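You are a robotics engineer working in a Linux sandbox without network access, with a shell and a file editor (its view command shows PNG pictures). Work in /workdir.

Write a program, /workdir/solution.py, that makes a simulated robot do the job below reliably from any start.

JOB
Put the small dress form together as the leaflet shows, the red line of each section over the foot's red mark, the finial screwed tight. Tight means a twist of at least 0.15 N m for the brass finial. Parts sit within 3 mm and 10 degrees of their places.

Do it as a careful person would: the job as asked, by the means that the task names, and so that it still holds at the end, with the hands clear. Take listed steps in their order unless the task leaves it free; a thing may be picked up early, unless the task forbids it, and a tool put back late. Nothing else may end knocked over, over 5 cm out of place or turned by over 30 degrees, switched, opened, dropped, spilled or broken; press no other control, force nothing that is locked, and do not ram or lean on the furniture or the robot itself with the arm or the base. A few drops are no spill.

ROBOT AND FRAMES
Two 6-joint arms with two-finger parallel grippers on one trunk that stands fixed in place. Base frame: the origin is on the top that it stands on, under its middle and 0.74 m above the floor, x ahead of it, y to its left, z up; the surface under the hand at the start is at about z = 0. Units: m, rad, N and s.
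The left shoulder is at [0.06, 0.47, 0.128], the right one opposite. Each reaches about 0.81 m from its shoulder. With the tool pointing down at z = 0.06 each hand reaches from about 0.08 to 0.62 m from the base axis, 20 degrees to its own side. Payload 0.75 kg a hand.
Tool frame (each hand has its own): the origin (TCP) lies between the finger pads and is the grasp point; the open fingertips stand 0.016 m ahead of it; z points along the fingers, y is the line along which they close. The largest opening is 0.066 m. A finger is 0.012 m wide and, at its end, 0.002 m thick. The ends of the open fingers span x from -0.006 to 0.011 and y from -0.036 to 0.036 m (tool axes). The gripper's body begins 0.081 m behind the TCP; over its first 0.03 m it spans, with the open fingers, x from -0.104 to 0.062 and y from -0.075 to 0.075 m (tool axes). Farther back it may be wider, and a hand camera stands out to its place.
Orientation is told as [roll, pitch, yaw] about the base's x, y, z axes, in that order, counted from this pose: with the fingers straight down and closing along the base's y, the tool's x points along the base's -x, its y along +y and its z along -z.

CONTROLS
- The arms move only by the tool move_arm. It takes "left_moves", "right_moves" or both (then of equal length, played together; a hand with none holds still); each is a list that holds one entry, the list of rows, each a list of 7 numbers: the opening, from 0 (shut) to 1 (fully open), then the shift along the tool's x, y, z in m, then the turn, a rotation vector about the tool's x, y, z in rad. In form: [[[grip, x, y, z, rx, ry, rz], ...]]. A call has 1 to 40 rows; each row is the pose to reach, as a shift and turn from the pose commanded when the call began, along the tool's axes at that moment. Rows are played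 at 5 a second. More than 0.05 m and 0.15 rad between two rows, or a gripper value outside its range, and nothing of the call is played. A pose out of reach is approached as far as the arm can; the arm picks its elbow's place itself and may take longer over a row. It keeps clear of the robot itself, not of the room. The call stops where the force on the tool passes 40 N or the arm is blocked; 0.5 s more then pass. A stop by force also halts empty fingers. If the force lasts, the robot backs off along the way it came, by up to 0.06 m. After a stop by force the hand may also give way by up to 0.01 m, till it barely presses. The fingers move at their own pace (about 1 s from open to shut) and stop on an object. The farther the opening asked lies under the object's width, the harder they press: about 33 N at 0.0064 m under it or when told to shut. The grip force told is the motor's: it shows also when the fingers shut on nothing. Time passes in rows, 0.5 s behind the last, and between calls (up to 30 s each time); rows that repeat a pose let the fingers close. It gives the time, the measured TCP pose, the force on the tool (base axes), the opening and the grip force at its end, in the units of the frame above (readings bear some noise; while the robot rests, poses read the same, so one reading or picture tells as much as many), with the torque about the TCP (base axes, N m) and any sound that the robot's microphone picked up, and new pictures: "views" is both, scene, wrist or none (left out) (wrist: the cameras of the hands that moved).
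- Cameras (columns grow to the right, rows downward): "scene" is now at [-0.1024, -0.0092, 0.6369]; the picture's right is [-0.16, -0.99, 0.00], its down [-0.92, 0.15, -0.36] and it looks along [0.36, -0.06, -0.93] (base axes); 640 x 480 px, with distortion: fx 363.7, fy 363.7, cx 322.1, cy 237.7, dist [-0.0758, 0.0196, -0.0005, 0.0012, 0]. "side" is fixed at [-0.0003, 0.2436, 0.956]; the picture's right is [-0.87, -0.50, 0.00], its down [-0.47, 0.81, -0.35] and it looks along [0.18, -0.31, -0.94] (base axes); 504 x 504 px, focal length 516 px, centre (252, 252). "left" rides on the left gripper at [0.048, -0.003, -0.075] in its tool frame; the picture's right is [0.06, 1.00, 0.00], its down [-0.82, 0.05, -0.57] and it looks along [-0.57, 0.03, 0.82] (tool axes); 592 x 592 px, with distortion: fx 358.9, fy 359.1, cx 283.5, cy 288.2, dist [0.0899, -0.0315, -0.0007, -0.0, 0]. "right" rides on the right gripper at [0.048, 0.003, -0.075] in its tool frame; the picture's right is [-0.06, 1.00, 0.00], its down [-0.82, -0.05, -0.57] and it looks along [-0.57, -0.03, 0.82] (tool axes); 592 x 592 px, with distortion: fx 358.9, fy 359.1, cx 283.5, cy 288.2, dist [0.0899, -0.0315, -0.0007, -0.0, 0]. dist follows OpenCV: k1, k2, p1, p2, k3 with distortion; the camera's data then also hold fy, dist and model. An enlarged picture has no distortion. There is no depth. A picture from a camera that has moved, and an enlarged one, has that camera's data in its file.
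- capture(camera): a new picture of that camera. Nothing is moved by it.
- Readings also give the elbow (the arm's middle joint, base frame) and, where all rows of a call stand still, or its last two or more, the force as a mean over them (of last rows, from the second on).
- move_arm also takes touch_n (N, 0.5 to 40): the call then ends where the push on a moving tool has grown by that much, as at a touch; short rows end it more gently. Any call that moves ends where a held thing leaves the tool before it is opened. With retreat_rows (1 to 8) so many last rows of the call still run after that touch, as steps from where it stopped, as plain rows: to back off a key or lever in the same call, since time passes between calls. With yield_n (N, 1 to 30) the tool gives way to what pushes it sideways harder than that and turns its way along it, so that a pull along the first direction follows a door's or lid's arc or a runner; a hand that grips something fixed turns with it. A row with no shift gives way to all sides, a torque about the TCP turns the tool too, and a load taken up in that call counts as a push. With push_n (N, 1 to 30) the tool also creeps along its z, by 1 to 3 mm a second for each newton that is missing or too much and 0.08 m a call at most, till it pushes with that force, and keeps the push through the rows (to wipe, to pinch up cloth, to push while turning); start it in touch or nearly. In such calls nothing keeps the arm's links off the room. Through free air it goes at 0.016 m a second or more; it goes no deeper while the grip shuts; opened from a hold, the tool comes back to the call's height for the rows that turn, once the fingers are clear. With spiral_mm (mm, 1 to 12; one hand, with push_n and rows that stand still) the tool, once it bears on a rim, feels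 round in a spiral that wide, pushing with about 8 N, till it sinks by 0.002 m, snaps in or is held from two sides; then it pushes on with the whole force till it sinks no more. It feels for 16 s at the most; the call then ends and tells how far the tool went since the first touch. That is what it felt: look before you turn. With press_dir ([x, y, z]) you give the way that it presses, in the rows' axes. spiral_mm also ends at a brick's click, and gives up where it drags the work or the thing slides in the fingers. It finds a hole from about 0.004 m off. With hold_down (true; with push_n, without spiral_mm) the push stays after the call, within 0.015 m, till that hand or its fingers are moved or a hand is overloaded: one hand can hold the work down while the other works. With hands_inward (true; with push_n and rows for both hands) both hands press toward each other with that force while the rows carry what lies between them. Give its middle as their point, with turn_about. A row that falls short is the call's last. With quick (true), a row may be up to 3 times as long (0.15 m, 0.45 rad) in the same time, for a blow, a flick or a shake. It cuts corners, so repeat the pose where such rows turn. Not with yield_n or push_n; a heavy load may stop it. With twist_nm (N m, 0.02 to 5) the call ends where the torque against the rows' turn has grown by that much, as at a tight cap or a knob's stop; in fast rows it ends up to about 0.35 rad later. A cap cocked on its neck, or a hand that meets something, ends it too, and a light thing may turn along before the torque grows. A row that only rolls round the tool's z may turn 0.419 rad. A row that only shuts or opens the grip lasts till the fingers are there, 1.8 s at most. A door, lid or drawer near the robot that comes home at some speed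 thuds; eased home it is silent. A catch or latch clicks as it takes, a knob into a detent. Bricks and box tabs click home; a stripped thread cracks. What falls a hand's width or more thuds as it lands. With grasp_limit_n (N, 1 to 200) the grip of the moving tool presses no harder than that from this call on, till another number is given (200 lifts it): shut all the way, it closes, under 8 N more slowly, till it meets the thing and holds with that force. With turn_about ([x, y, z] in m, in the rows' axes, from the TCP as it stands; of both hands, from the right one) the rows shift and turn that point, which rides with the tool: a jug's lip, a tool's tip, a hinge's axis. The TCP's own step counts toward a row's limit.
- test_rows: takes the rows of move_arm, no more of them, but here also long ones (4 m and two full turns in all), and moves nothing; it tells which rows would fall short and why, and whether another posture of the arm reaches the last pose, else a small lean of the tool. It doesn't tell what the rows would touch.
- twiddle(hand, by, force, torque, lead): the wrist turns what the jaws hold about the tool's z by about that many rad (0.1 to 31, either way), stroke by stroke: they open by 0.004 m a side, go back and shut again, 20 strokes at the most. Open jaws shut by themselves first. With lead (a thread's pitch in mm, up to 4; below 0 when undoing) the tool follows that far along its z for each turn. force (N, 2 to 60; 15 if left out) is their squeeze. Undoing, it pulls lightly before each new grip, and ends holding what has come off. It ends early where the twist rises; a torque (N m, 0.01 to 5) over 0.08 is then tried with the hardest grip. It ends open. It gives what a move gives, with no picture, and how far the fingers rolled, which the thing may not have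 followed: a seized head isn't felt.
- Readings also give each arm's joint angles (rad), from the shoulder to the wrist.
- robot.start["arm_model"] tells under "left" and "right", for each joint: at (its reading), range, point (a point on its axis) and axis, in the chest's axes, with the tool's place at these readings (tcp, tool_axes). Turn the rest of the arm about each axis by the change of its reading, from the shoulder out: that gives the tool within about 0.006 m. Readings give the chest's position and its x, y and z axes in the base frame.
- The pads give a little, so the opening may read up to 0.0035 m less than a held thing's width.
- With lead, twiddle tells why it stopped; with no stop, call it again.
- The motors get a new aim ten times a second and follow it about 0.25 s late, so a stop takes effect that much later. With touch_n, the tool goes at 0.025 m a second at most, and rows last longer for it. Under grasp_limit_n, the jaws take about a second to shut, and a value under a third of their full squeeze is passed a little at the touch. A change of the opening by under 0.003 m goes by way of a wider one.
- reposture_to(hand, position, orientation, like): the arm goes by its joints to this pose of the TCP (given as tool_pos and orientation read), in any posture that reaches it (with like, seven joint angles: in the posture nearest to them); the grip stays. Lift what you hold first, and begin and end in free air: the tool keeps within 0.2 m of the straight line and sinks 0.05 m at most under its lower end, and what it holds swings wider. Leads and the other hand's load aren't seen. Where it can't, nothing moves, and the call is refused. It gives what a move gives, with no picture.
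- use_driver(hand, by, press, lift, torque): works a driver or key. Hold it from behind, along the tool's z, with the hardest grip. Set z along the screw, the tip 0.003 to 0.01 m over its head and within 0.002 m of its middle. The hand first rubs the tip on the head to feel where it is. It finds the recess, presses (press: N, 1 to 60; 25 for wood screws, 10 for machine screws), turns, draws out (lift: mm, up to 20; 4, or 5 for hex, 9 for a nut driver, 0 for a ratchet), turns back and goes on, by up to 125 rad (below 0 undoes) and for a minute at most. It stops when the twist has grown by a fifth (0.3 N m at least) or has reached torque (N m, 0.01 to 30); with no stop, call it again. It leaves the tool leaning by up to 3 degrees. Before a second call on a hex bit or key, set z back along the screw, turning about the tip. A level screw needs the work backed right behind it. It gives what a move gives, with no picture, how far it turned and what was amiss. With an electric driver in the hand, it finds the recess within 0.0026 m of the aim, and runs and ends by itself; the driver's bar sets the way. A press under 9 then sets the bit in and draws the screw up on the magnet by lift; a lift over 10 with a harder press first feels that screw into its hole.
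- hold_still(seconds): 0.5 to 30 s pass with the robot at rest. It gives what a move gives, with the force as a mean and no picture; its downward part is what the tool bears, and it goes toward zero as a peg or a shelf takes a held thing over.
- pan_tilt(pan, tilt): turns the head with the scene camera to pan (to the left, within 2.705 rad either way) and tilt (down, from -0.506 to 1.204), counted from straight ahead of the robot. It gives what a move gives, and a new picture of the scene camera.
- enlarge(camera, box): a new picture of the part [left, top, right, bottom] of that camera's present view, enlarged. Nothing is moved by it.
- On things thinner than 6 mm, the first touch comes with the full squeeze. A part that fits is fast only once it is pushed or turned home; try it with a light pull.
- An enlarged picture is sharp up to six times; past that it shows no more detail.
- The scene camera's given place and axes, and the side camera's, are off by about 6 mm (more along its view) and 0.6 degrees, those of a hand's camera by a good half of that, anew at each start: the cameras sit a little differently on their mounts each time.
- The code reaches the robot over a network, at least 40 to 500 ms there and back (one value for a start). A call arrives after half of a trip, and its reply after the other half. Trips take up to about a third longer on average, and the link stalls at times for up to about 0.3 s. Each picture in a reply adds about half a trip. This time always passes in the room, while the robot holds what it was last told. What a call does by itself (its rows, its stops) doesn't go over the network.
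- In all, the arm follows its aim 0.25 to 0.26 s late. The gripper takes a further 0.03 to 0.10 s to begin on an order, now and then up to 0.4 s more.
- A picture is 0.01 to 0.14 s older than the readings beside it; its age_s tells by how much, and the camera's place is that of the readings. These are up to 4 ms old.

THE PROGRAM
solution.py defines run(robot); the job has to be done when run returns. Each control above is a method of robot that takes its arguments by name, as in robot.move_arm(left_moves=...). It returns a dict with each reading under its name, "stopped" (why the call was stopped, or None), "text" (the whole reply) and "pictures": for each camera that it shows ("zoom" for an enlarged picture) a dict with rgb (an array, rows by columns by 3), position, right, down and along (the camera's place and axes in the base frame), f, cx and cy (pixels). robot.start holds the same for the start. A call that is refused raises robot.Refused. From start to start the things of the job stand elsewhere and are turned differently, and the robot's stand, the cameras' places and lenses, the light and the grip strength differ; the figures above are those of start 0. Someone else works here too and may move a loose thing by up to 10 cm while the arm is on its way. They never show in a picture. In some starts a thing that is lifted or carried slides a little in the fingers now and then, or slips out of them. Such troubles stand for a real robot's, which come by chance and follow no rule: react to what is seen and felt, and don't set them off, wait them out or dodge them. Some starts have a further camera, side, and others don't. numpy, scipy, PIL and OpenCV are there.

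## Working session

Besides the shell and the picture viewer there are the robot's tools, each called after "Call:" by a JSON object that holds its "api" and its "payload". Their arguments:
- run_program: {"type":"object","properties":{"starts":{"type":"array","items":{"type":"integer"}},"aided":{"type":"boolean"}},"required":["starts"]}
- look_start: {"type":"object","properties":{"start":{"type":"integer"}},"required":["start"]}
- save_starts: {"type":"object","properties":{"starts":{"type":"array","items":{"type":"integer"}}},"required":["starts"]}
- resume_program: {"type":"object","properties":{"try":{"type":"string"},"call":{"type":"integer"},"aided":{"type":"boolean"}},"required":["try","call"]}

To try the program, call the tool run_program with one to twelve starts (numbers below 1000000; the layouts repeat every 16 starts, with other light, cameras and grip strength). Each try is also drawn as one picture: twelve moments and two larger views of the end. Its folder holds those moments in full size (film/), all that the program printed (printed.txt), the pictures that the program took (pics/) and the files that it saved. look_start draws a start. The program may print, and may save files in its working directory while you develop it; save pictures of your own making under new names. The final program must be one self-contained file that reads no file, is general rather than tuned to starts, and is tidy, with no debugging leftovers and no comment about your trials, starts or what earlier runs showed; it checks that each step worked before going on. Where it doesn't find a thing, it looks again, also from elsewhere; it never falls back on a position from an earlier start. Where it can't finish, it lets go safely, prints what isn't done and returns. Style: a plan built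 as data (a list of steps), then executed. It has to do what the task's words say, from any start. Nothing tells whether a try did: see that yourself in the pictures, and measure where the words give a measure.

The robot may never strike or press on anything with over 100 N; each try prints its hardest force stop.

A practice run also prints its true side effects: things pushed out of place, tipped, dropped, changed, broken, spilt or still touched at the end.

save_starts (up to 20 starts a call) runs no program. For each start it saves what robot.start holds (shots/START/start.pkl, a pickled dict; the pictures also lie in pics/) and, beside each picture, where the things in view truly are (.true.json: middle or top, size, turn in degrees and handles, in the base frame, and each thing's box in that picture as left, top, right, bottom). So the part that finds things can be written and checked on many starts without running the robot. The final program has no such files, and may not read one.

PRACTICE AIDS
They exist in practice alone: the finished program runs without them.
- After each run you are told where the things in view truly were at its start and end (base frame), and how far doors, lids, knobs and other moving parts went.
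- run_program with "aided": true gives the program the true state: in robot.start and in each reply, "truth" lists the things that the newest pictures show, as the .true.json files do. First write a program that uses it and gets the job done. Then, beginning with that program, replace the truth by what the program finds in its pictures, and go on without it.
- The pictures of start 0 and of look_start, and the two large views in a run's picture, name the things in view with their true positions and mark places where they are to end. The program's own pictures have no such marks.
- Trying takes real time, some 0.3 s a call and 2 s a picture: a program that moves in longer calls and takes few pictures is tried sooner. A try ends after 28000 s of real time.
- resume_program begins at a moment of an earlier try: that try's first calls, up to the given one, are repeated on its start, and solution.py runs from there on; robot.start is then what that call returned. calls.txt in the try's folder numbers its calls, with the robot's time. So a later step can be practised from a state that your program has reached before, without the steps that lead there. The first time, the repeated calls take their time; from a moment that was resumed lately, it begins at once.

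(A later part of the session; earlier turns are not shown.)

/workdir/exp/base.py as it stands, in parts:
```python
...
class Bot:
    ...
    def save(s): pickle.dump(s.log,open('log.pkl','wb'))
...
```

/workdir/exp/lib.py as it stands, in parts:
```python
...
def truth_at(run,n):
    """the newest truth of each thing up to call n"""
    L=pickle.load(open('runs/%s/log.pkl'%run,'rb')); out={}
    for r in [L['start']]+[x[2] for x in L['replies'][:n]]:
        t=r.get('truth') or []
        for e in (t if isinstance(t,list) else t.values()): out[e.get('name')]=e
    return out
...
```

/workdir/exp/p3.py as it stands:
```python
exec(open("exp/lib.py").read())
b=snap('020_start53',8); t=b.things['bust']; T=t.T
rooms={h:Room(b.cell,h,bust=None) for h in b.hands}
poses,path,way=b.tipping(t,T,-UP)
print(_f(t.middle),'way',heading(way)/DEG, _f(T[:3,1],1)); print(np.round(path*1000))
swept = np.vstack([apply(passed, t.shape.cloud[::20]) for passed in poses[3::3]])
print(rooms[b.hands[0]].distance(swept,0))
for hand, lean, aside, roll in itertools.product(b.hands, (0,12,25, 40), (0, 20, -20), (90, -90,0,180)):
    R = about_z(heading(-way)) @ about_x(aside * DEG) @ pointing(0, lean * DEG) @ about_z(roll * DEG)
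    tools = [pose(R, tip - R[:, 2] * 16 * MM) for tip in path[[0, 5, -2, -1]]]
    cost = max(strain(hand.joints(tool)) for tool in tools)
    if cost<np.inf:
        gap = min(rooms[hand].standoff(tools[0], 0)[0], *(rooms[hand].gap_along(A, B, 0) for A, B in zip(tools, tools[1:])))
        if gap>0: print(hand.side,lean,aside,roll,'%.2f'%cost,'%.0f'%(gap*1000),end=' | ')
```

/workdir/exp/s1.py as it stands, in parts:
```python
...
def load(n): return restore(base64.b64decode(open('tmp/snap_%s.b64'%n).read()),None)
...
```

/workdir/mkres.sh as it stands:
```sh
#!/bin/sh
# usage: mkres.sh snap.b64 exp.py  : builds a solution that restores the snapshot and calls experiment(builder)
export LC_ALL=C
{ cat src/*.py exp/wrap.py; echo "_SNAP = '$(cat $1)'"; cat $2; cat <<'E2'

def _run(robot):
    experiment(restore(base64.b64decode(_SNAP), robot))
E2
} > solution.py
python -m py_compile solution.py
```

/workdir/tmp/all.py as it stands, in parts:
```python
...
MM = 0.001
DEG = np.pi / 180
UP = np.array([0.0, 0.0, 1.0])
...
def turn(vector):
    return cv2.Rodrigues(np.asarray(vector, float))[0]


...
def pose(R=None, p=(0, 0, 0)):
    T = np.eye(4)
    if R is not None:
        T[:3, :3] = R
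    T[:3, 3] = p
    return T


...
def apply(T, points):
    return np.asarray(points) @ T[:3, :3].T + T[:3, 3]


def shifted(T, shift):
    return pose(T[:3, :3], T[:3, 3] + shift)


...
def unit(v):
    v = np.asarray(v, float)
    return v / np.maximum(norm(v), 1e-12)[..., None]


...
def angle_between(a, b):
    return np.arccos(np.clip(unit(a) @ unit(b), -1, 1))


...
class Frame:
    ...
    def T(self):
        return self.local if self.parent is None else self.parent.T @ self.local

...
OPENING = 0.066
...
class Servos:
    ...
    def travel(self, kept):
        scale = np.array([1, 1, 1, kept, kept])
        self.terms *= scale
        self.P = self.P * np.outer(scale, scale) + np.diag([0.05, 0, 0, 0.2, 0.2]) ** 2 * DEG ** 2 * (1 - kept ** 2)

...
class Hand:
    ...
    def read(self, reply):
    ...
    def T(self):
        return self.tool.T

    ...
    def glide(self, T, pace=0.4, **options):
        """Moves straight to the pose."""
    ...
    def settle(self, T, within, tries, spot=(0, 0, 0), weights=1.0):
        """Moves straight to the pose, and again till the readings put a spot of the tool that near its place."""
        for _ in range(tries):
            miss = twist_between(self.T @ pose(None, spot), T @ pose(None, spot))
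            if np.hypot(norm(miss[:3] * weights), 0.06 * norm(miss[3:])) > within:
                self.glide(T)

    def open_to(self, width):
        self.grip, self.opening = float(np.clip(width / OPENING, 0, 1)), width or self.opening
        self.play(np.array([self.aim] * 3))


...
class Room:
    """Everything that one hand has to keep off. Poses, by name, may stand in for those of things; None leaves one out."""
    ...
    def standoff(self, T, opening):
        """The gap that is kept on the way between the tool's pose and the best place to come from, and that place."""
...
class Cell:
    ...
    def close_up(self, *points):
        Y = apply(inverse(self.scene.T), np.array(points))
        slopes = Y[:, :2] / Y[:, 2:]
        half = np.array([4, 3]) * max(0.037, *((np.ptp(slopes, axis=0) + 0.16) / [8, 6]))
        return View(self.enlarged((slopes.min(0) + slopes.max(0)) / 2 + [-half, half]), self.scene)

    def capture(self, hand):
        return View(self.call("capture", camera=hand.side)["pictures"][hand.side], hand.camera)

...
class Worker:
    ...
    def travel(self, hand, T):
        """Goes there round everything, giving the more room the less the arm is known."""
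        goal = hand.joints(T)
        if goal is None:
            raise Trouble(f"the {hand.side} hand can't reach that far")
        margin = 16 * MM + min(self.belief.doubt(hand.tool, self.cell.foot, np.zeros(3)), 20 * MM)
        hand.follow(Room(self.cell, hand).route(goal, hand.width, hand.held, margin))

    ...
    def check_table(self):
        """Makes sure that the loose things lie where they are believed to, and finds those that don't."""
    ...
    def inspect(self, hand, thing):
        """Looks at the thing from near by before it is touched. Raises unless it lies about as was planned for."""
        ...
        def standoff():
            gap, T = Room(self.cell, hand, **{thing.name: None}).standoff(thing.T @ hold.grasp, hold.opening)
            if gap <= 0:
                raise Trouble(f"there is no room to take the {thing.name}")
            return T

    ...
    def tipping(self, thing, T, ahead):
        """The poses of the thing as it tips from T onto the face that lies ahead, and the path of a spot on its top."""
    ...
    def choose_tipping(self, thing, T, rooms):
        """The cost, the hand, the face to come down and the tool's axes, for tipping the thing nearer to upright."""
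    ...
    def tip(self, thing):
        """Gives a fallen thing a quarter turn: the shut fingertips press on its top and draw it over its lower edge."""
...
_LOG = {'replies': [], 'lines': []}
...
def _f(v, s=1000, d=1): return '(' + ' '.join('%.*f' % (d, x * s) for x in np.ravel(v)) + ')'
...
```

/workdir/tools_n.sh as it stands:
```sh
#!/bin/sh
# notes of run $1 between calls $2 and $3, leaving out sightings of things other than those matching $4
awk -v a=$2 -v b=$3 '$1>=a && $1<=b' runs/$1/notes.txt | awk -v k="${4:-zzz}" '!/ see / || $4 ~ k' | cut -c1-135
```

```bash
cd /workdir && export LC_ALL=C OMP_NUM_THREADS=1 && python exp/m2.py | cut -c1-220 | tail -50; python - <<'E'
from PIL import Image
ims=[Image.open('/workdir/runs/020_start61/pics/'+f).convert('RGB') for f in ('332_left.png','337_left.png','340_zoom.png')]
W=Image.new('RGB',(592*2+640,592))
for i,m in enumerate(ims): W.paste(m.resize((640,480)) if i==2 else m,(592*i,0))
W.save('/workdir/tmp/v.png')
E
```

```text
011_start20 151 left (67 303 46) (-1.78 -0.34 2.60 0.24 1.03 0.87) row 6: the arm would meet the robot's body; short by 0.007 m and 0.0 rad)
      fore-ped 131 wrist-ped 92 body-ped 32 f1-ped 7@(3 -105 -38)(27 -54 -41) f2-ped 89 body-up 129 body-fore 31
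019_start50 239 left (187 364 33) (-0.45 -0.24 2.58 -0.23 1.02 2.53) row 6: the arm would meet the robot's body; short by 0.006 m and 0.0 rad)
      fore-ped 133 wrist-ped 85 body-ped 26@(98 -33 -36)(-22 -75 -81) f1-ped 5@(96 -60 -38)(-28 -49 -50) f2-ped 65 body-up 98 body-fore 31
019_start61 252 left (61 342 27) (-1.67 -0.04 2.51 0.07 1.24 0.09) row 8: the arm would meet the robot's body; short by 0.006 m and 0.0 rad)
      fore-ped 144 wrist-ped 91 body-ped 35 f1-ped 1@(-21 -106 -109)(9 -25 16) f2-ped 13@(27 -106 -109)(9 25 16) body-up 129 body-fore 36
019_start61 262 left (61 341 30) (-1.67 -0.05 2.51 0.07 1.25 0.09) row 7: the arm would meet the robot's body; short by 0.007 m and 0.0 rad)
      fore-ped 146 wrist-ped 93 body-ped 38 f1-ped 2@(-21 -106 -105)(9 -25 16) f2-ped 13@(27 -106 -105)(9 25 16) body-up 129 body-fore 36
```

View /workdir/tmp/v.png

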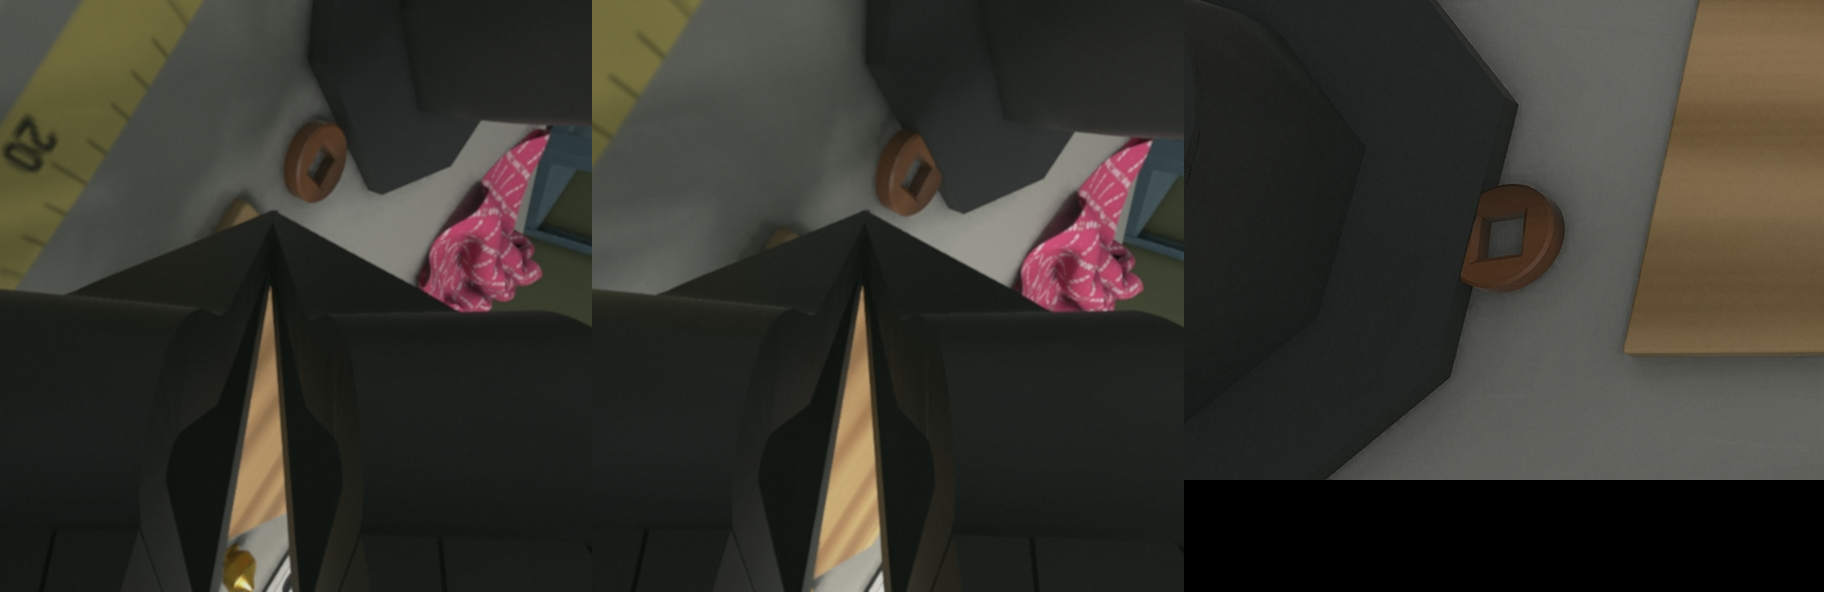

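```bash
cd /workdir && export LC_ALL=C OMP_NUM_THREADS=1 && sed -i "s/snap('020_start53',8)/snap('020_start53',4)/" exp/p3.py && python exp/p3.py; python - <<'E'
exec(open("exp/lib.py").read())
L=pickle.load(open('runs/020_start53/log.pkl','rb')); print({k:v[0] for k,v in L['snaps'].items()})
open('tmp/s53_4.b64','w').write(base64.b64encode(L['snaps'][4][1]).decode())
print(truth_at('020_start53',5)['bust section'])
E
sed -n 1,3p runs/020_start53/calls.txt; grep -n "^ *4[0-9]" runs/020_start53/calls.txt | cut -c1-100| head -12
```

```text
(197.2 116.2 35.6) way -112.96765648906968 (0.0 0.0 -1.0)
[[187.  92.  65.]
 [187.  92.  56.]
 [183.  84.  52.]
 [180.  76.  47.]
 [177.  68.  45.]
 [174.  60.  41.]
 [171.  54.  36.]
 [168.  48.  31.]
 [166.  43.  25.]
 [165.  40.  18.]
 [164.  37.  10.]
 [159.  26.  22.]]
0.018712215292647095
left 0 0 90 0.02 20 | left 0 0 -90 0.02 20 | left 0 0 0 0.18 13 | left 0 0 180 0.02 16 | left 0 20 90 0.02 17 | left 0 20 -90 0.03 15 | left 0 20 0 0.08 11 | left 0 20 180 0.02 15 | left 0 -20 90 0.05 19 | left 0 -20 -90 0.05 20 | left 0 -20 180 0.05 16 | left 12 0 90 0.02 19 | left 12 0 -90 0.02 19 | left 12 0 0 0.26 10 | left 12 0 180 0.02 14 | left 12 20 90 0.06 16 | left 12 20 -90 0.06 14 | left 12 20 0 0.15 9 | left 12 20 180 0.06 13 | left 12 -20 90 0.02 19 | left 12 -20 180 0.02 11 | left 25 0 90 0.06 19 | left 25 0 -90 0.06 19 | left 25 0 0 0.35 7 | left 25 0 180 0.06 12 | left 25 20 90 0.30 13 | left 25 20 180 0.30 8 | left 25 -20 90 0.03 15 | left 25 -20 180 0.03 2 | left 40 0 90 0.46 2 | left 40 0 -90 0.46 2 | left 40 -20 90 0.14 4 | right 0 0 -90 0.61 10 | right 0 0 0 0.61 10 | right 0 20 90 0.27 17 | right 0 20 -90 0.27 15 | right 0 20 0 0.27 11 | right 12 0 90 0.06 19 | right 12 0 -90 0.06 19 | right 12 0 0 0.06 10 | right 12 20 90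 0.05 16 | right 12 20 -90 0.05 14 | right 12 20 0 0.05 9 | right 12 -20 90 0.11 19 | right 12 -20 0 0.11 10 | right 12 -20 180 0.66 11 | right 25 0 90 0.17 19 | right 25 0 -90 0.17 19 | right 25 0 0 0.17 7 | right 25 0 180 0.85 12 | right 25 20 90 0.22 13 | right 25 20 -90 0.23 12 | right 25 20 0 0.22 3 | right 25 -20 90 0.06 15 | right 40 0 90 1.22 2 | right 40 0 -90 0.93 2 | right 40 -20 90 0.80 4 | {0: 0, 1: 4, 2: 15, 3: 28, 4: 40, 5: 66, 6: 96, 7: 143, 8: 194}
{'name': 'bust section', 'centre': [0.19, 0.118, 0.035], 'size': [0.091, 0.054, 0.071], 'yaw': -23.0, 'tilt': 89, 'foot_top_z': [0.007, 0.063]}
1 0.8 s reposture_to
2 5.2 s move_arm
3 6.1 s reposture_to
40:40 130.8 s move_arm
41:41 130.9 s enlarge
42:42 131.1 s enlarge
43:43 133.9 s move_arm
44:44 138.0 s move_arm
45:45 138.1 s capture
46:46 141.3 s move_arm
47:47 143.0 s move_arm
48:48 145.6 s move_arm
49:49 145.7 s capture
```

```bash
cd /workdir && export LC_ALL=C OMP_NUM_THREADS=1 && cat > exp/x_tip.py <<'E'
def experiment(b):
    t=b.things['bust']
    b.tip(t)
    b.check_table()
    print(_f(t.middle), angle_between(t.T[:3,2],UP)/DEG)
E
./mkres.sh tmp/s53_4.b64 exp/x_tip.py
```

```text
(no output)
```

Call:
{"api": "resume_program", "payload": {"try": "020_start53", "call": 40, "aided": true}}

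```text
start 53: the program ran to its end; ended at 166 s after 18 calls; force stops 0; side effects: none; picture: runs/021_start53/film.png
truly, at the start (base frame, m): iron foot middle [0.139, -0.035, 0.02], turned 104.0 degrees; square pole middle [0.195, -0.315, 0.028], turned 84.0 degrees; wooden column middle [0.175, -0.216, 0.026], turned -84.0 degrees; hip section middle [0.288, 0.21, 0.033], turned -113.0 degrees; waist section middle [0.05, 0.207, 0.029], turned -132.0 degrees; bust section middle [0.19, 0.118, 0.035], turned -23.0 degrees; neck piece middle [0.25, -0.106, 0.01], turned 94.0 degrees; neck plate middle [-0.002, 0.343, 0.005], turned 77.0 degrees; brass finial middle [0.108, 0.118, 0.023], turned 95.0 degrees; pole board middle [0.203, -0.255, 0.011], turned -96.0 degrees; dress form leaflet middle [0.554, -0.198, 0.133], turned -92.0 degrees; section board middle [0.164, 0.206, 0.004], turned -94.0 degrees; yellow t-shirt middle [0.372, -0.494, 0.009], its own corners (two of the hem, then the upper outer ends) [[0.438, -0.373, 0.002], [0.431, -0.375, 0.016], [0.509, -0.475, 0.009], [0.518, -0.485, 0.01]], the middle of its top edge [0.276, -0.397, 0.023], 32% lying open; pink scarf middle [0.395, 0.458, 0.018], its own corners [[0.434, 0.433, 0.001], [0.495, 0.54, 0.001], [0.3, 0.551, 0.001], [0.266, 0.391, 0.001]], 37% lying open
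truly, at the end (base frame, m): iron foot middle [0.139, -0.035, 0.02], turned 104.0 degrees; square pole middle [0.195, -0.315, 0.028], turned 84.0 degrees; wooden column middle [0.175, -0.216, 0.026], turned -84.0 degrees; hip section middle [0.288, 0.21, 0.033], turned -113.0 degrees; waist section middle [0.05, 0.207, 0.029], turned -132.0 degrees; bust section middle [0.192, 0.122, 0.035], turned -22.0 degrees; neck piece middle [0.25, -0.106, 0.01], turned 94.0 degrees; neck plate middle [-0.002, 0.343, 0.005], turned 77.0 degrees; brass finial middle [0.108, 0.118, 0.023], turned 95.0 degrees; pink scarf middle [0.395, 0.458, 0.018], its own corners [[0.434, 0.433, 0.001], [0.495, 0.54, 0.001], [0.3, 0.551, 0.001], [0.266, 0.391, 0.001]], 37% lying open; yellow t-shirt middle [0.372, -0.494, 0.009], its own corners (two of the hem, then the upper outer ends) [[0.438, -0.373, 0.002], [0.431, -0.375, 0.016], [0.509, -0.475, 0.009], [0.518, -0.485, 0.01]], the middle of its top edge [0.276, -0.397, 0.023], 32% lying open; pole board middle [0.203, -0.255, 0.011], turned -96.0 degrees; dress form leaflet middle [0.554, -0.198, 0.133], turned -92.0 degrees; section board middle [0.164, 0.206, 0.004], turned -94.0 degrees
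(198.0 120.0 36.4) 88.50599421859596
calls 18 real 167s cpu 9s troubles 0
```

```bash
cd /workdir && export LC_ALL=C OMP_NUM_THREADS=1 && ./tools_n.sh 021_start53 0 12 bust; python - <<'E'
import pickle
L=pickle.load(open('runs/021_start53/log.pkl','rb'))
for n,(nm,k,r) in enumerate(L['replies'][:11],1): print(n,nm,len(k.get('left_moves',[[]])[0]),r.get('clock'),r.get('left_ft_force'))
E
ls runs/021_start53/film runs/021_start53/pics
```

```text
  0 TIP bust 116s
  1   grip left 66.0 -> 66.0
  2   move left 1 to (176 65 132) err (0.5 0.4 1.8)(-0.1 -0.1 0.1) F (-0 4 -2)
  3    see hand bust True 0.92 n247 d0.7 (-0.4 0.5 0.2)(-0.1 -0.0 -0.0)
  4   grip left 0.0 -> 0.0
  5   move left 1 to (184 86 76) err (-0.1 0.6 -3.9)(0.6 0.2 0.1) F (-0 -2 -0)
  6   move left 1 to (184 85 79) err (-0.3 -0.5 -0.8)(0.1 -0.2 -0.2) F (1 0 -1)
  7   move left 1 to (157 20 36) err (0.9 -0.1 -0.1)(0.0 0.1 -0.2) F (-1 3 -1)
  8   move left 1 to (149 1 82) err (0.1 -0.1 0.3)(-0.0 0.1 -0.4) F (1 -0 -0)
  9   move left 1 to (330 470 278) err (-0.3 0.1 -0.3)(0.2 -0.0 -0.1) F (1 0 1)
 10   grip left 66.0 -> 66.0
 10 CHECK_TABLE 153s
 12    front waist 20
1 move_arm 3 132.2 [0.0, 0.3, 0.4]
2 move_arm 23 137.6 [-0.5, 3.8, -2.1]
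3 capture 0 None None
4 move_arm 3 140.1 [0.3, -0.2, -0.5]
5 move_arm 11 142.9 [-0.1, -2.1, -0.2]
6 move_arm 7 144.9 [0.6, 0.1, -1.1]
7 move_arm 34 152.3 [-1.0, 3.0, -1.1]
8 move_arm 10 155.0 [0.6, -0.4, -0.4]
9 move_arm 27 161.5 [0.6, 0.3, 0.7]
10 move_arm 3 163.5 [0.7, -0.5, 0.8]
11 enlarge 0 None None
runs/021_start53/film:
00_0s.png
01_11s.png
02_43s.png
03_50s.png
04_62s.png
05_73s.png
06_90s.png
07_104s.png
08_125s.png
09_132s.png
10_152s.png
11_166s.png

runs/021_start53/pics:
060_left.json
060_left.png
071_zoom.json
071_zoom.png
072_zoom.json
072_zoom.png
073_zoom.json
073_zoom.png
074_zoom.json
074_zoom.png
075_zoom.json
075_zoom.png
076_zoom.json
076_zoom.png
077_zoom.json
077_zoom.png
078_zoom.json
078_zoom.png
```

View /workdir/runs/021_start53/film.png

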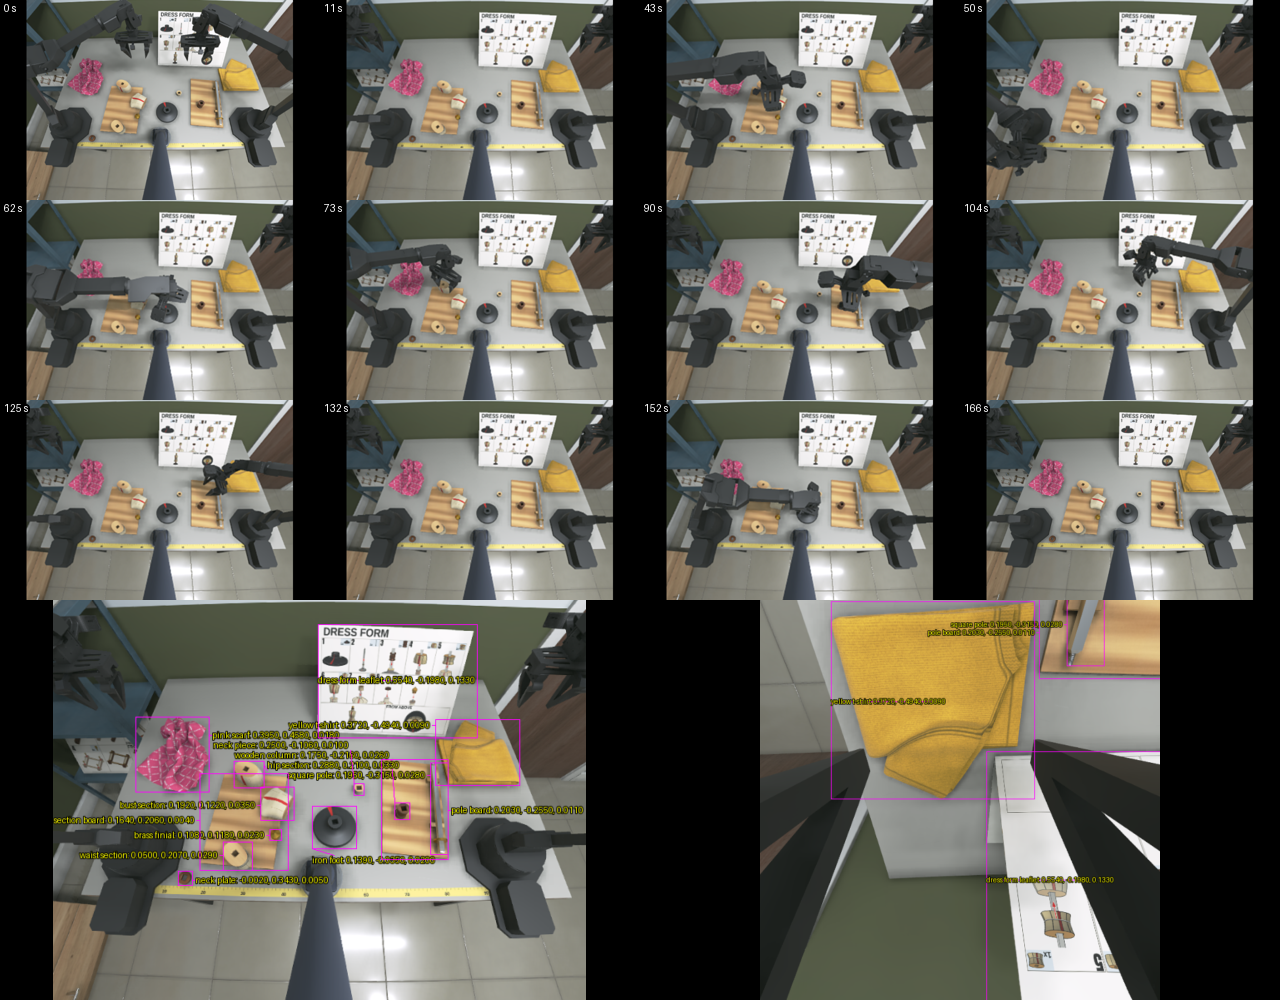

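```bash
cd /workdir && export LC_ALL=C OMP_NUM_THREADS=1 && cat > exp/x_tip.py <<'E'
def tr(name='bust section'):
    t=_LOG['replies'][-1][2].get('truth') or []
    for e in t:
        if e['name']==name: return '%s tilt %s yaw %s'%(e['centre'],e.get('tilt'),e['yaw'])
def experiment(b):
    t=b.things['bust']; cell=b.cell; L,Rh=b.hands
    rooms={hand: Room(cell, hand, bust=None) for hand in b.hands}
    _, hand, ahead, R = b.choose_tipping(t, t.T, rooms)
    tools=lambda:[pose(R, tip - R[:, 2] * 16 * MM) for tip in b.tipping(t, t.T, ahead)[1]]
    hand.open_to(OPENING); b.travel(hand, rooms[hand].standoff(tools()[0], 0)[1]); b.inspect(hand,t); hand.open_to(0)
    hand.settle(tools()[0], 1.2 * MM, 3)
    for T in tools()[1:9]:
        hand.glide(T,0.12,free=False)
        cell.close_up(t.middle); print(_f(apply(T,UP*.016),d=0),_f((hand.T-T)[:3,3]),tr(),_f(_LOG['replies'][-2][2]['left_ft_force'],1))
        cell.capture(hand)
E
./mkres.sh tmp/s53_4.b64 exp/x_tip.py
```

```text
(no output)
```

Call:
{"api": "resume_program", "payload": {"try": "020_start53", "call": 40, "aided": true}}

```text
start 53: the program ran to its end; ended at 170 s after 31 calls; force stops 0; side effects: none; picture: runs/022_start53/film.png
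truly, at the start (base frame, m): iron foot middle [0.139, -0.035, 0.02], turned 104.0 degrees; square pole middle [0.195, -0.315, 0.028], turned 84.0 degrees; wooden column middle [0.175, -0.216, 0.026], turned -84.0 degrees; hip section middle [0.288, 0.21, 0.033], turned -113.0 degrees; waist section middle [0.05, 0.207, 0.029], turned -132.0 degrees; bust section middle [0.19, 0.118, 0.035], turned -23.0 degrees; neck piece middle [0.25, -0.106, 0.01], turned 94.0 degrees; neck plate middle [-0.002, 0.343, 0.005], turned 77.0 degrees; brass finial middle [0.108, 0.118, 0.023], turned 95.0 degrees; pole board middle [0.203, -0.255, 0.011], turned -96.0 degrees; dress form leaflet middle [0.554, -0.198, 0.133], turned -92.0 degrees; section board middle [0.164, 0.206, 0.004], turned -94.0 degrees; yellow t-shirt middle [0.372, -0.494, 0.009], its own corners (two of the hem, then the upper outer ends) [[0.438, -0.373, 0.002], [0.431, -0.375, 0.016], [0.509, -0.475, 0.009], [0.518, -0.485, 0.01]], the middle of its top edge [0.276, -0.397, 0.023], 32% lying open; pink scarf middle [0.395, 0.458, 0.018], its own corners [[0.434, 0.433, 0.001], [0.495, 0.54, 0.001], [0.3, 0.551, 0.001], [0.266, 0.391, 0.001]], 37% lying open
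truly, at the end (base frame, m): iron foot middle [0.139, -0.035, 0.02], turned 104.0 degrees; square pole middle [0.195, -0.315, 0.028], turned 84.0 degrees; wooden column middle [0.175, -0.216, 0.026], turned -84.0 degrees; hip section middle [0.288, 0.21, 0.033], turned -113.0 degrees; waist section middle [0.05, 0.207, 0.029], turned -132.0 degrees; bust section middle [0.19, 0.118, 0.035], turned -23.0 degrees; neck piece middle [0.25, -0.106, 0.01], turned 94.0 degrees; neck plate middle [-0.002, 0.343, 0.005], turned 77.0 degrees; brass finial middle [0.108, 0.118, 0.023], turned 95.0 degrees; section board middle [0.164, 0.206, 0.004], turned -94.0 degrees; yellow t-shirt middle [0.372, -0.494, 0.009], its own corners (two of the hem, then the upper outer ends) [[0.438, -0.373, 0.002], [0.431, -0.375, 0.016], [0.509, -0.475, 0.009], [0.518, -0.485, 0.01]], the middle of its top edge [0.276, -0.397, 0.023], 32% lying open; pole board middle [0.203, -0.255, 0.011], turned -96.0 degrees; dress form leaflet middle [0.554, -0.198, 0.133], turned -92.0 degrees
(187 92 56) (-0.3 -0.4 4.0) [0.19, 0.118, 0.035] tilt 88 yaw -23.0 (0.4 -0.8 2.7)
(183 84 52) (-0.2 -1.2 3.7) [0.189, 0.114, 0.037] tilt 79 yaw -23.0 (-0.6 -3.1 3.0)
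(180 76 47) (-0.0 -0.0 1.4) [0.19, 0.118, 0.035] tilt 89 yaw -23.0 (0.5 0.6 -1.0)
(176 68 45) (0.5 0.8 0.5) [0.19, 0.118, 0.035] tilt 89 yaw -23.0 (0.3 -2.3 -0.2)
(173 60 41) (0.6 0.9 1.9) [0.19, 0.118, 0.035] tilt 89 yaw -23.0 (0.6 -2.2 0.3)
(170 54 36) (0.2 0.6 0.9) [0.19, 0.118, 0.035] tilt 89 yaw -23.0 (-0.1 1.2 -0.6)
(168 48 31) (-0.0 0.7 1.4) [0.19, 0.118, 0.035] tilt 89 yaw -23.0 (0.0 2.7 0.1)
(166 43 25) (0.4 0.0 1.9) [0.19, 0.118, 0.035] tilt 89 yaw -23.0 (0.2 -2.5 0.0)
calls 31 real 53s cpu 4s troubles 0
```

```bash
cd /workdir && export LC_ALL=C OMP_NUM_THREADS=1 && cat > exp/x_tip.py <<'E'
def tr(name='bust section'):
    t=_LOG['replies'][-1][2].get('truth') or []
    for e in t:
        if e['name']==name: return '%s tilt %s yaw %s'%(e['centre'],e.get('tilt'),e['yaw'])
def tipping(self, thing, T, ahead, inset):
        X, middle, along = apply(T, thing.shape.cloud), apply(T, thing.shape.middle), thing.shape.cloud @ ahead
        way = unit(T[:3, :3] @ ahead * [1, 1, 0])
        hinge, pivot = np.cross(UP, way), X[np.argmax(X @ (way - UP))]
        band = X[(abs(along.max() - along - inset * MM) < 1.5 * MM) & (abs((X - middle) @ hinge) < 4 * MM)]
        spot = band[band[:, 2].argmax()]
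        spot = spot - hinge * ((spot - middle) @ hinge)
        path=[]
        for angle in np.linspace(0, 80*DEG, 9):
            M = pose(turn(hinge * angle), pivot) @ pose(None, -pivot)
            path.append(apply(M, spot+unit((pivot-spot)-hinge*((pivot-spot)@hinge))*4*MM))
        return np.vstack([spot + UP * 6 * MM, path])
def experiment(b):
  t=b.things['bust']; cell=b.cell; L,Rh=b.hands
  rooms={hand: Room(cell, hand, bust=None) for hand in b.hands}
  _, hand, ahead, R = b.choose_tipping(t, t.T, rooms)
  for inset in (20,28,36):
    tools=lambda:[pose(R, tip - R[:, 2] * 16 * MM) for tip in tipping(b,t, t.T, ahead,inset)]
    hand.open_to(OPENING); b.travel(hand, rooms[hand].standoff(tools()[0], 0)[1])
    try: b.inspect(hand,t)
    except Trouble: pass
    if t.T[2,2]>.7: return
    hand.open_to(0)
    hand.settle(tools()[0], 1.2 * MM, 3); print('inset',inset)
    for T in tools()[1:9]:
        hand.glide(T,0.2,free=False)
        cell.close_up(t.middle); print(_f(apply(T,UP*.016),d=0),_f((hand.T-T)[:3,3]),tr(),_f(_LOG['replies'][-2][2]['left_ft_force'],1))
    hand.glide(shifted(hand.T,-R[:,2]*.05))
E
./mkres.sh tmp/s53_4.b64 exp/x_tip.py
```

```text
(no output)
```

Call:
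{"api": "resume_program", "payload": {"try": "020_start53", "call": 40, "aided": true}}

```text
start 53: the program ran to its end; ended at 236 s after 69 calls; force stops 0; side effects: none; picture: runs/023_start53/film.png
truly, at the start (base frame, m): iron foot middle [0.139, -0.035, 0.02], turned 104.0 degrees; square pole middle [0.195, -0.315, 0.028], turned 84.0 degrees; wooden column middle [0.175, -0.216, 0.026], turned -84.0 degrees; hip section middle [0.288, 0.21, 0.033], turned -113.0 degrees; waist section middle [0.05, 0.207, 0.029], turned -132.0 degrees; bust section middle [0.19, 0.118, 0.035], turned -23.0 degrees; neck piece middle [0.25, -0.106, 0.01], turned 94.0 degrees; neck plate middle [-0.002, 0.343, 0.005], turned 77.0 degrees; brass finial middle [0.108, 0.118, 0.023], turned 95.0 degrees; pole board middle [0.203, -0.255, 0.011], turned -96.0 degrees; dress form leaflet middle [0.554, -0.198, 0.133], turned -92.0 degrees; section board middle [0.164, 0.206, 0.004], turned -94.0 degrees; yellow t-shirt middle [0.372, -0.494, 0.009], its own corners (two of the hem, then the upper outer ends) [[0.438, -0.373, 0.002], [0.431, -0.375, 0.016], [0.509, -0.475, 0.009], [0.518, -0.485, 0.01]], the middle of its top edge [0.276, -0.397, 0.023], 32% lying open; pink scarf middle [0.395, 0.458, 0.018], its own corners [[0.434, 0.433, 0.001], [0.495, 0.54, 0.001], [0.3, 0.551, 0.001], [0.266, 0.391, 0.001]], 37% lying open
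truly, at the end (base frame, m): iron foot middle [0.139, -0.035, 0.02], turned 104.0 degrees; square pole middle [0.195, -0.315, 0.028], turned 84.0 degrees; wooden column middle [0.175, -0.216, 0.026], turned -84.0 degrees; hip section middle [0.288, 0.21, 0.033], turned -113.0 degrees; waist section middle [0.05, 0.207, 0.029], turned -132.0 degrees; bust section middle [0.192, 0.122, 0.035], turned -24.0 degrees; neck piece middle [0.25, -0.106, 0.01], turned 94.0 degrees; neck plate middle [-0.002, 0.343, 0.005], turned 77.0 degrees; brass finial middle [0.108, 0.118, 0.023], turned 95.0 degrees; section board middle [0.164, 0.206, 0.004], turned -94.0 degrees; yellow t-shirt middle [0.372, -0.494, 0.009], its own corners (two of the hem, then the upper outer ends) [[0.438, -0.373, 0.002], [0.431, -0.375, 0.016], [0.509, -0.475, 0.009], [0.518, -0.485, 0.01]], the middle of its top edge [0.276, -0.397, 0.023], 32% lying open; pole board middle [0.203, -0.255, 0.011], turned -96.0 degrees; dress form leaflet middle [0.554, -0.198, 0.133], turned -92.0 degrees
inset 20
(190 100 59) (-0.4 -0.9 4.1) [0.19, 0.117, 0.035] tilt 86 yaw -23.0 (1.2 -2.6 8.5)
(187 91 61) (-0.8 0.0 0.6) [0.191, 0.114, 0.036] tilt 81 yaw -22.0 (0.1 1.7 0.9)
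(183 83 62) (0.0 0.5 -1.1) [0.19, 0.118, 0.035] tilt 89 yaw -24.0 (0.4 0.1 -0.5)
(179 74 60) (-0.8 0.1 -0.7) [0.19, 0.118, 0.035] tilt 89 yaw -24.0 (0.2 -1.4 0.0)
(176 66 58) (-0.6 0.6 -0.6) [0.19, 0.118, 0.035] tilt 89 yaw -24.0 (-0.4 0.8 -0.5)
(173 58 54) (-0.6 1.3 -0.0) [0.19, 0.118, 0.035] tilt 89 yaw -24.0 (-0.3 0.3 0.0)
(170 52 48) (-0.6 0.3 0.4) [0.19, 0.118, 0.035] tilt 89 yaw -24.0 (-0.2 -1.0 0.0)
(167 46 41) (-0.4 0.4 -0.1) [0.19, 0.118, 0.035] tilt 89 yaw -24.0 (0.1 2.4 -0.6)
inset 28
(192 106 59) (-0.0 -0.0 3.6) [0.19, 0.118, 0.035] tilt 88 yaw -24.0 (-0.9 1.8 3.4)
(189 97 62) (-0.3 0.1 1.1) [0.192, 0.123, 0.035] tilt 99 yaw -24.0 (-0.2 0.5 -0.3)
(185 88 64) (-0.4 -0.4 0.6) [0.193, 0.123, 0.035] tilt 100 yaw -24.0 (0.6 -2.0 0.7)
(181 79 64) (-0.2 -0.1 0.9) [0.193, 0.123, 0.035] tilt 100 yaw -24.0 (-0.2 0.1 0.2)
(177 70 62) (-0.2 0.1 0.9) [0.193, 0.123, 0.035] tilt 100 yaw -24.0 (-0.1 0.5 -0.2)
(174 62 59) (0.3 0.1 1.1) [0.193, 0.123, 0.035] tilt 100 yaw -24.0 (-0.2 1.3 0.0)
(171 54 54) (0.5 0.0 0.8) [0.193, 0.123, 0.035] tilt 100 yaw -24.0 (-0.1 -0.1 -0.1)
(168 48 47) (-0.2 -0.1 1.7) [0.193, 0.123, 0.035] tilt 100 yaw -24.0 (0.8 -0.8 0.3)
inset 36
(199 122 59) (-0.3 0.5 3.9) [0.193, 0.123, 0.035] tilt 100 yaw -24.0 (-0.6 -0.7 7.3)
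(196 114 65) (-1.0 -0.4 -0.3) [0.192, 0.122, 0.035] tilt 97 yaw -24.0 (0.1 -2.6 0.1)
(192 106 70) (-0.4 0.2 0.4) [0.192, 0.122, 0.035] tilt 97 yaw -24.0 (-0.1 0.7 -1.0)
(188 98 73) (-0.5 -1.2 -0.2) [0.192, 0.122, 0.035] tilt 97 yaw -24.0 (0.2 -2.6 1.7)
(184 88 74) (-0.4 -0.3 -0.0) [0.192, 0.122, 0.035] tilt 97 yaw -24.0 (-0.4 -1.5 0.7)
(180 79 74) (-0.2 -0.4 0.5) [0.192, 0.122, 0.035] tilt 97 yaw -24.0 (0.5 -2.1 0.0)
(176 70 72) (-0.6 -0.3 0.8) [0.192, 0.122, 0.035] tilt 97 yaw -24.0 (-0.3 -2.5 -0.1)
(172 61 68) (-0.6 -0.6 0.9) [0.192, 0.122, 0.035] tilt 97 yaw -24.0 (0.2 -0.7 -0.2)
calls 69 real 140s cpu 6s troubles 1
```

```bash
cd /workdir && export LC_ALL=C OMP_NUM_THREADS=1 && for d in runs/01[4-9]_* runs/020_*; do [ -f $d/notes.txt ] && awk -v d=${d#runs/} '/PICK /{p=$3} /TROUBLE.*(left the tool|slipped out)/{want=p; at=$1} want!="" && $2=="find" && $3==want && $4=="True" {print d, at, want, $5,$6,$7,$8,$9; want=""} END{if(want!="")print d, at, want, "not refound"}' $d/notes.txt; done; ls -d runs/01[4-9]_* runs/020_* | wc -l
```

```text
016_start34 415 finial not refound
016_start42 304 plate (279 66 6) tilt 0
016_start42 369 finial not refound
018_start52 394 finial (161 -201 27) tilt 1
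018_start55 289 finial (352 -308 18) tilt 91
018_start57 358 finial (259 156 13) tilt 74
019_start57 293 finial (130 -69 14) tilt 140
019_start57 318 finial (315 -191 20) tilt 73
019_start60 220 bust (90 231 36) tilt 100
019_start64 269 plate (233 22 7) tilt 0
020_start52 327 finial (409 -179 18) tilt 90
020_start61 149 waist (108 131 30) tilt 0
42
```

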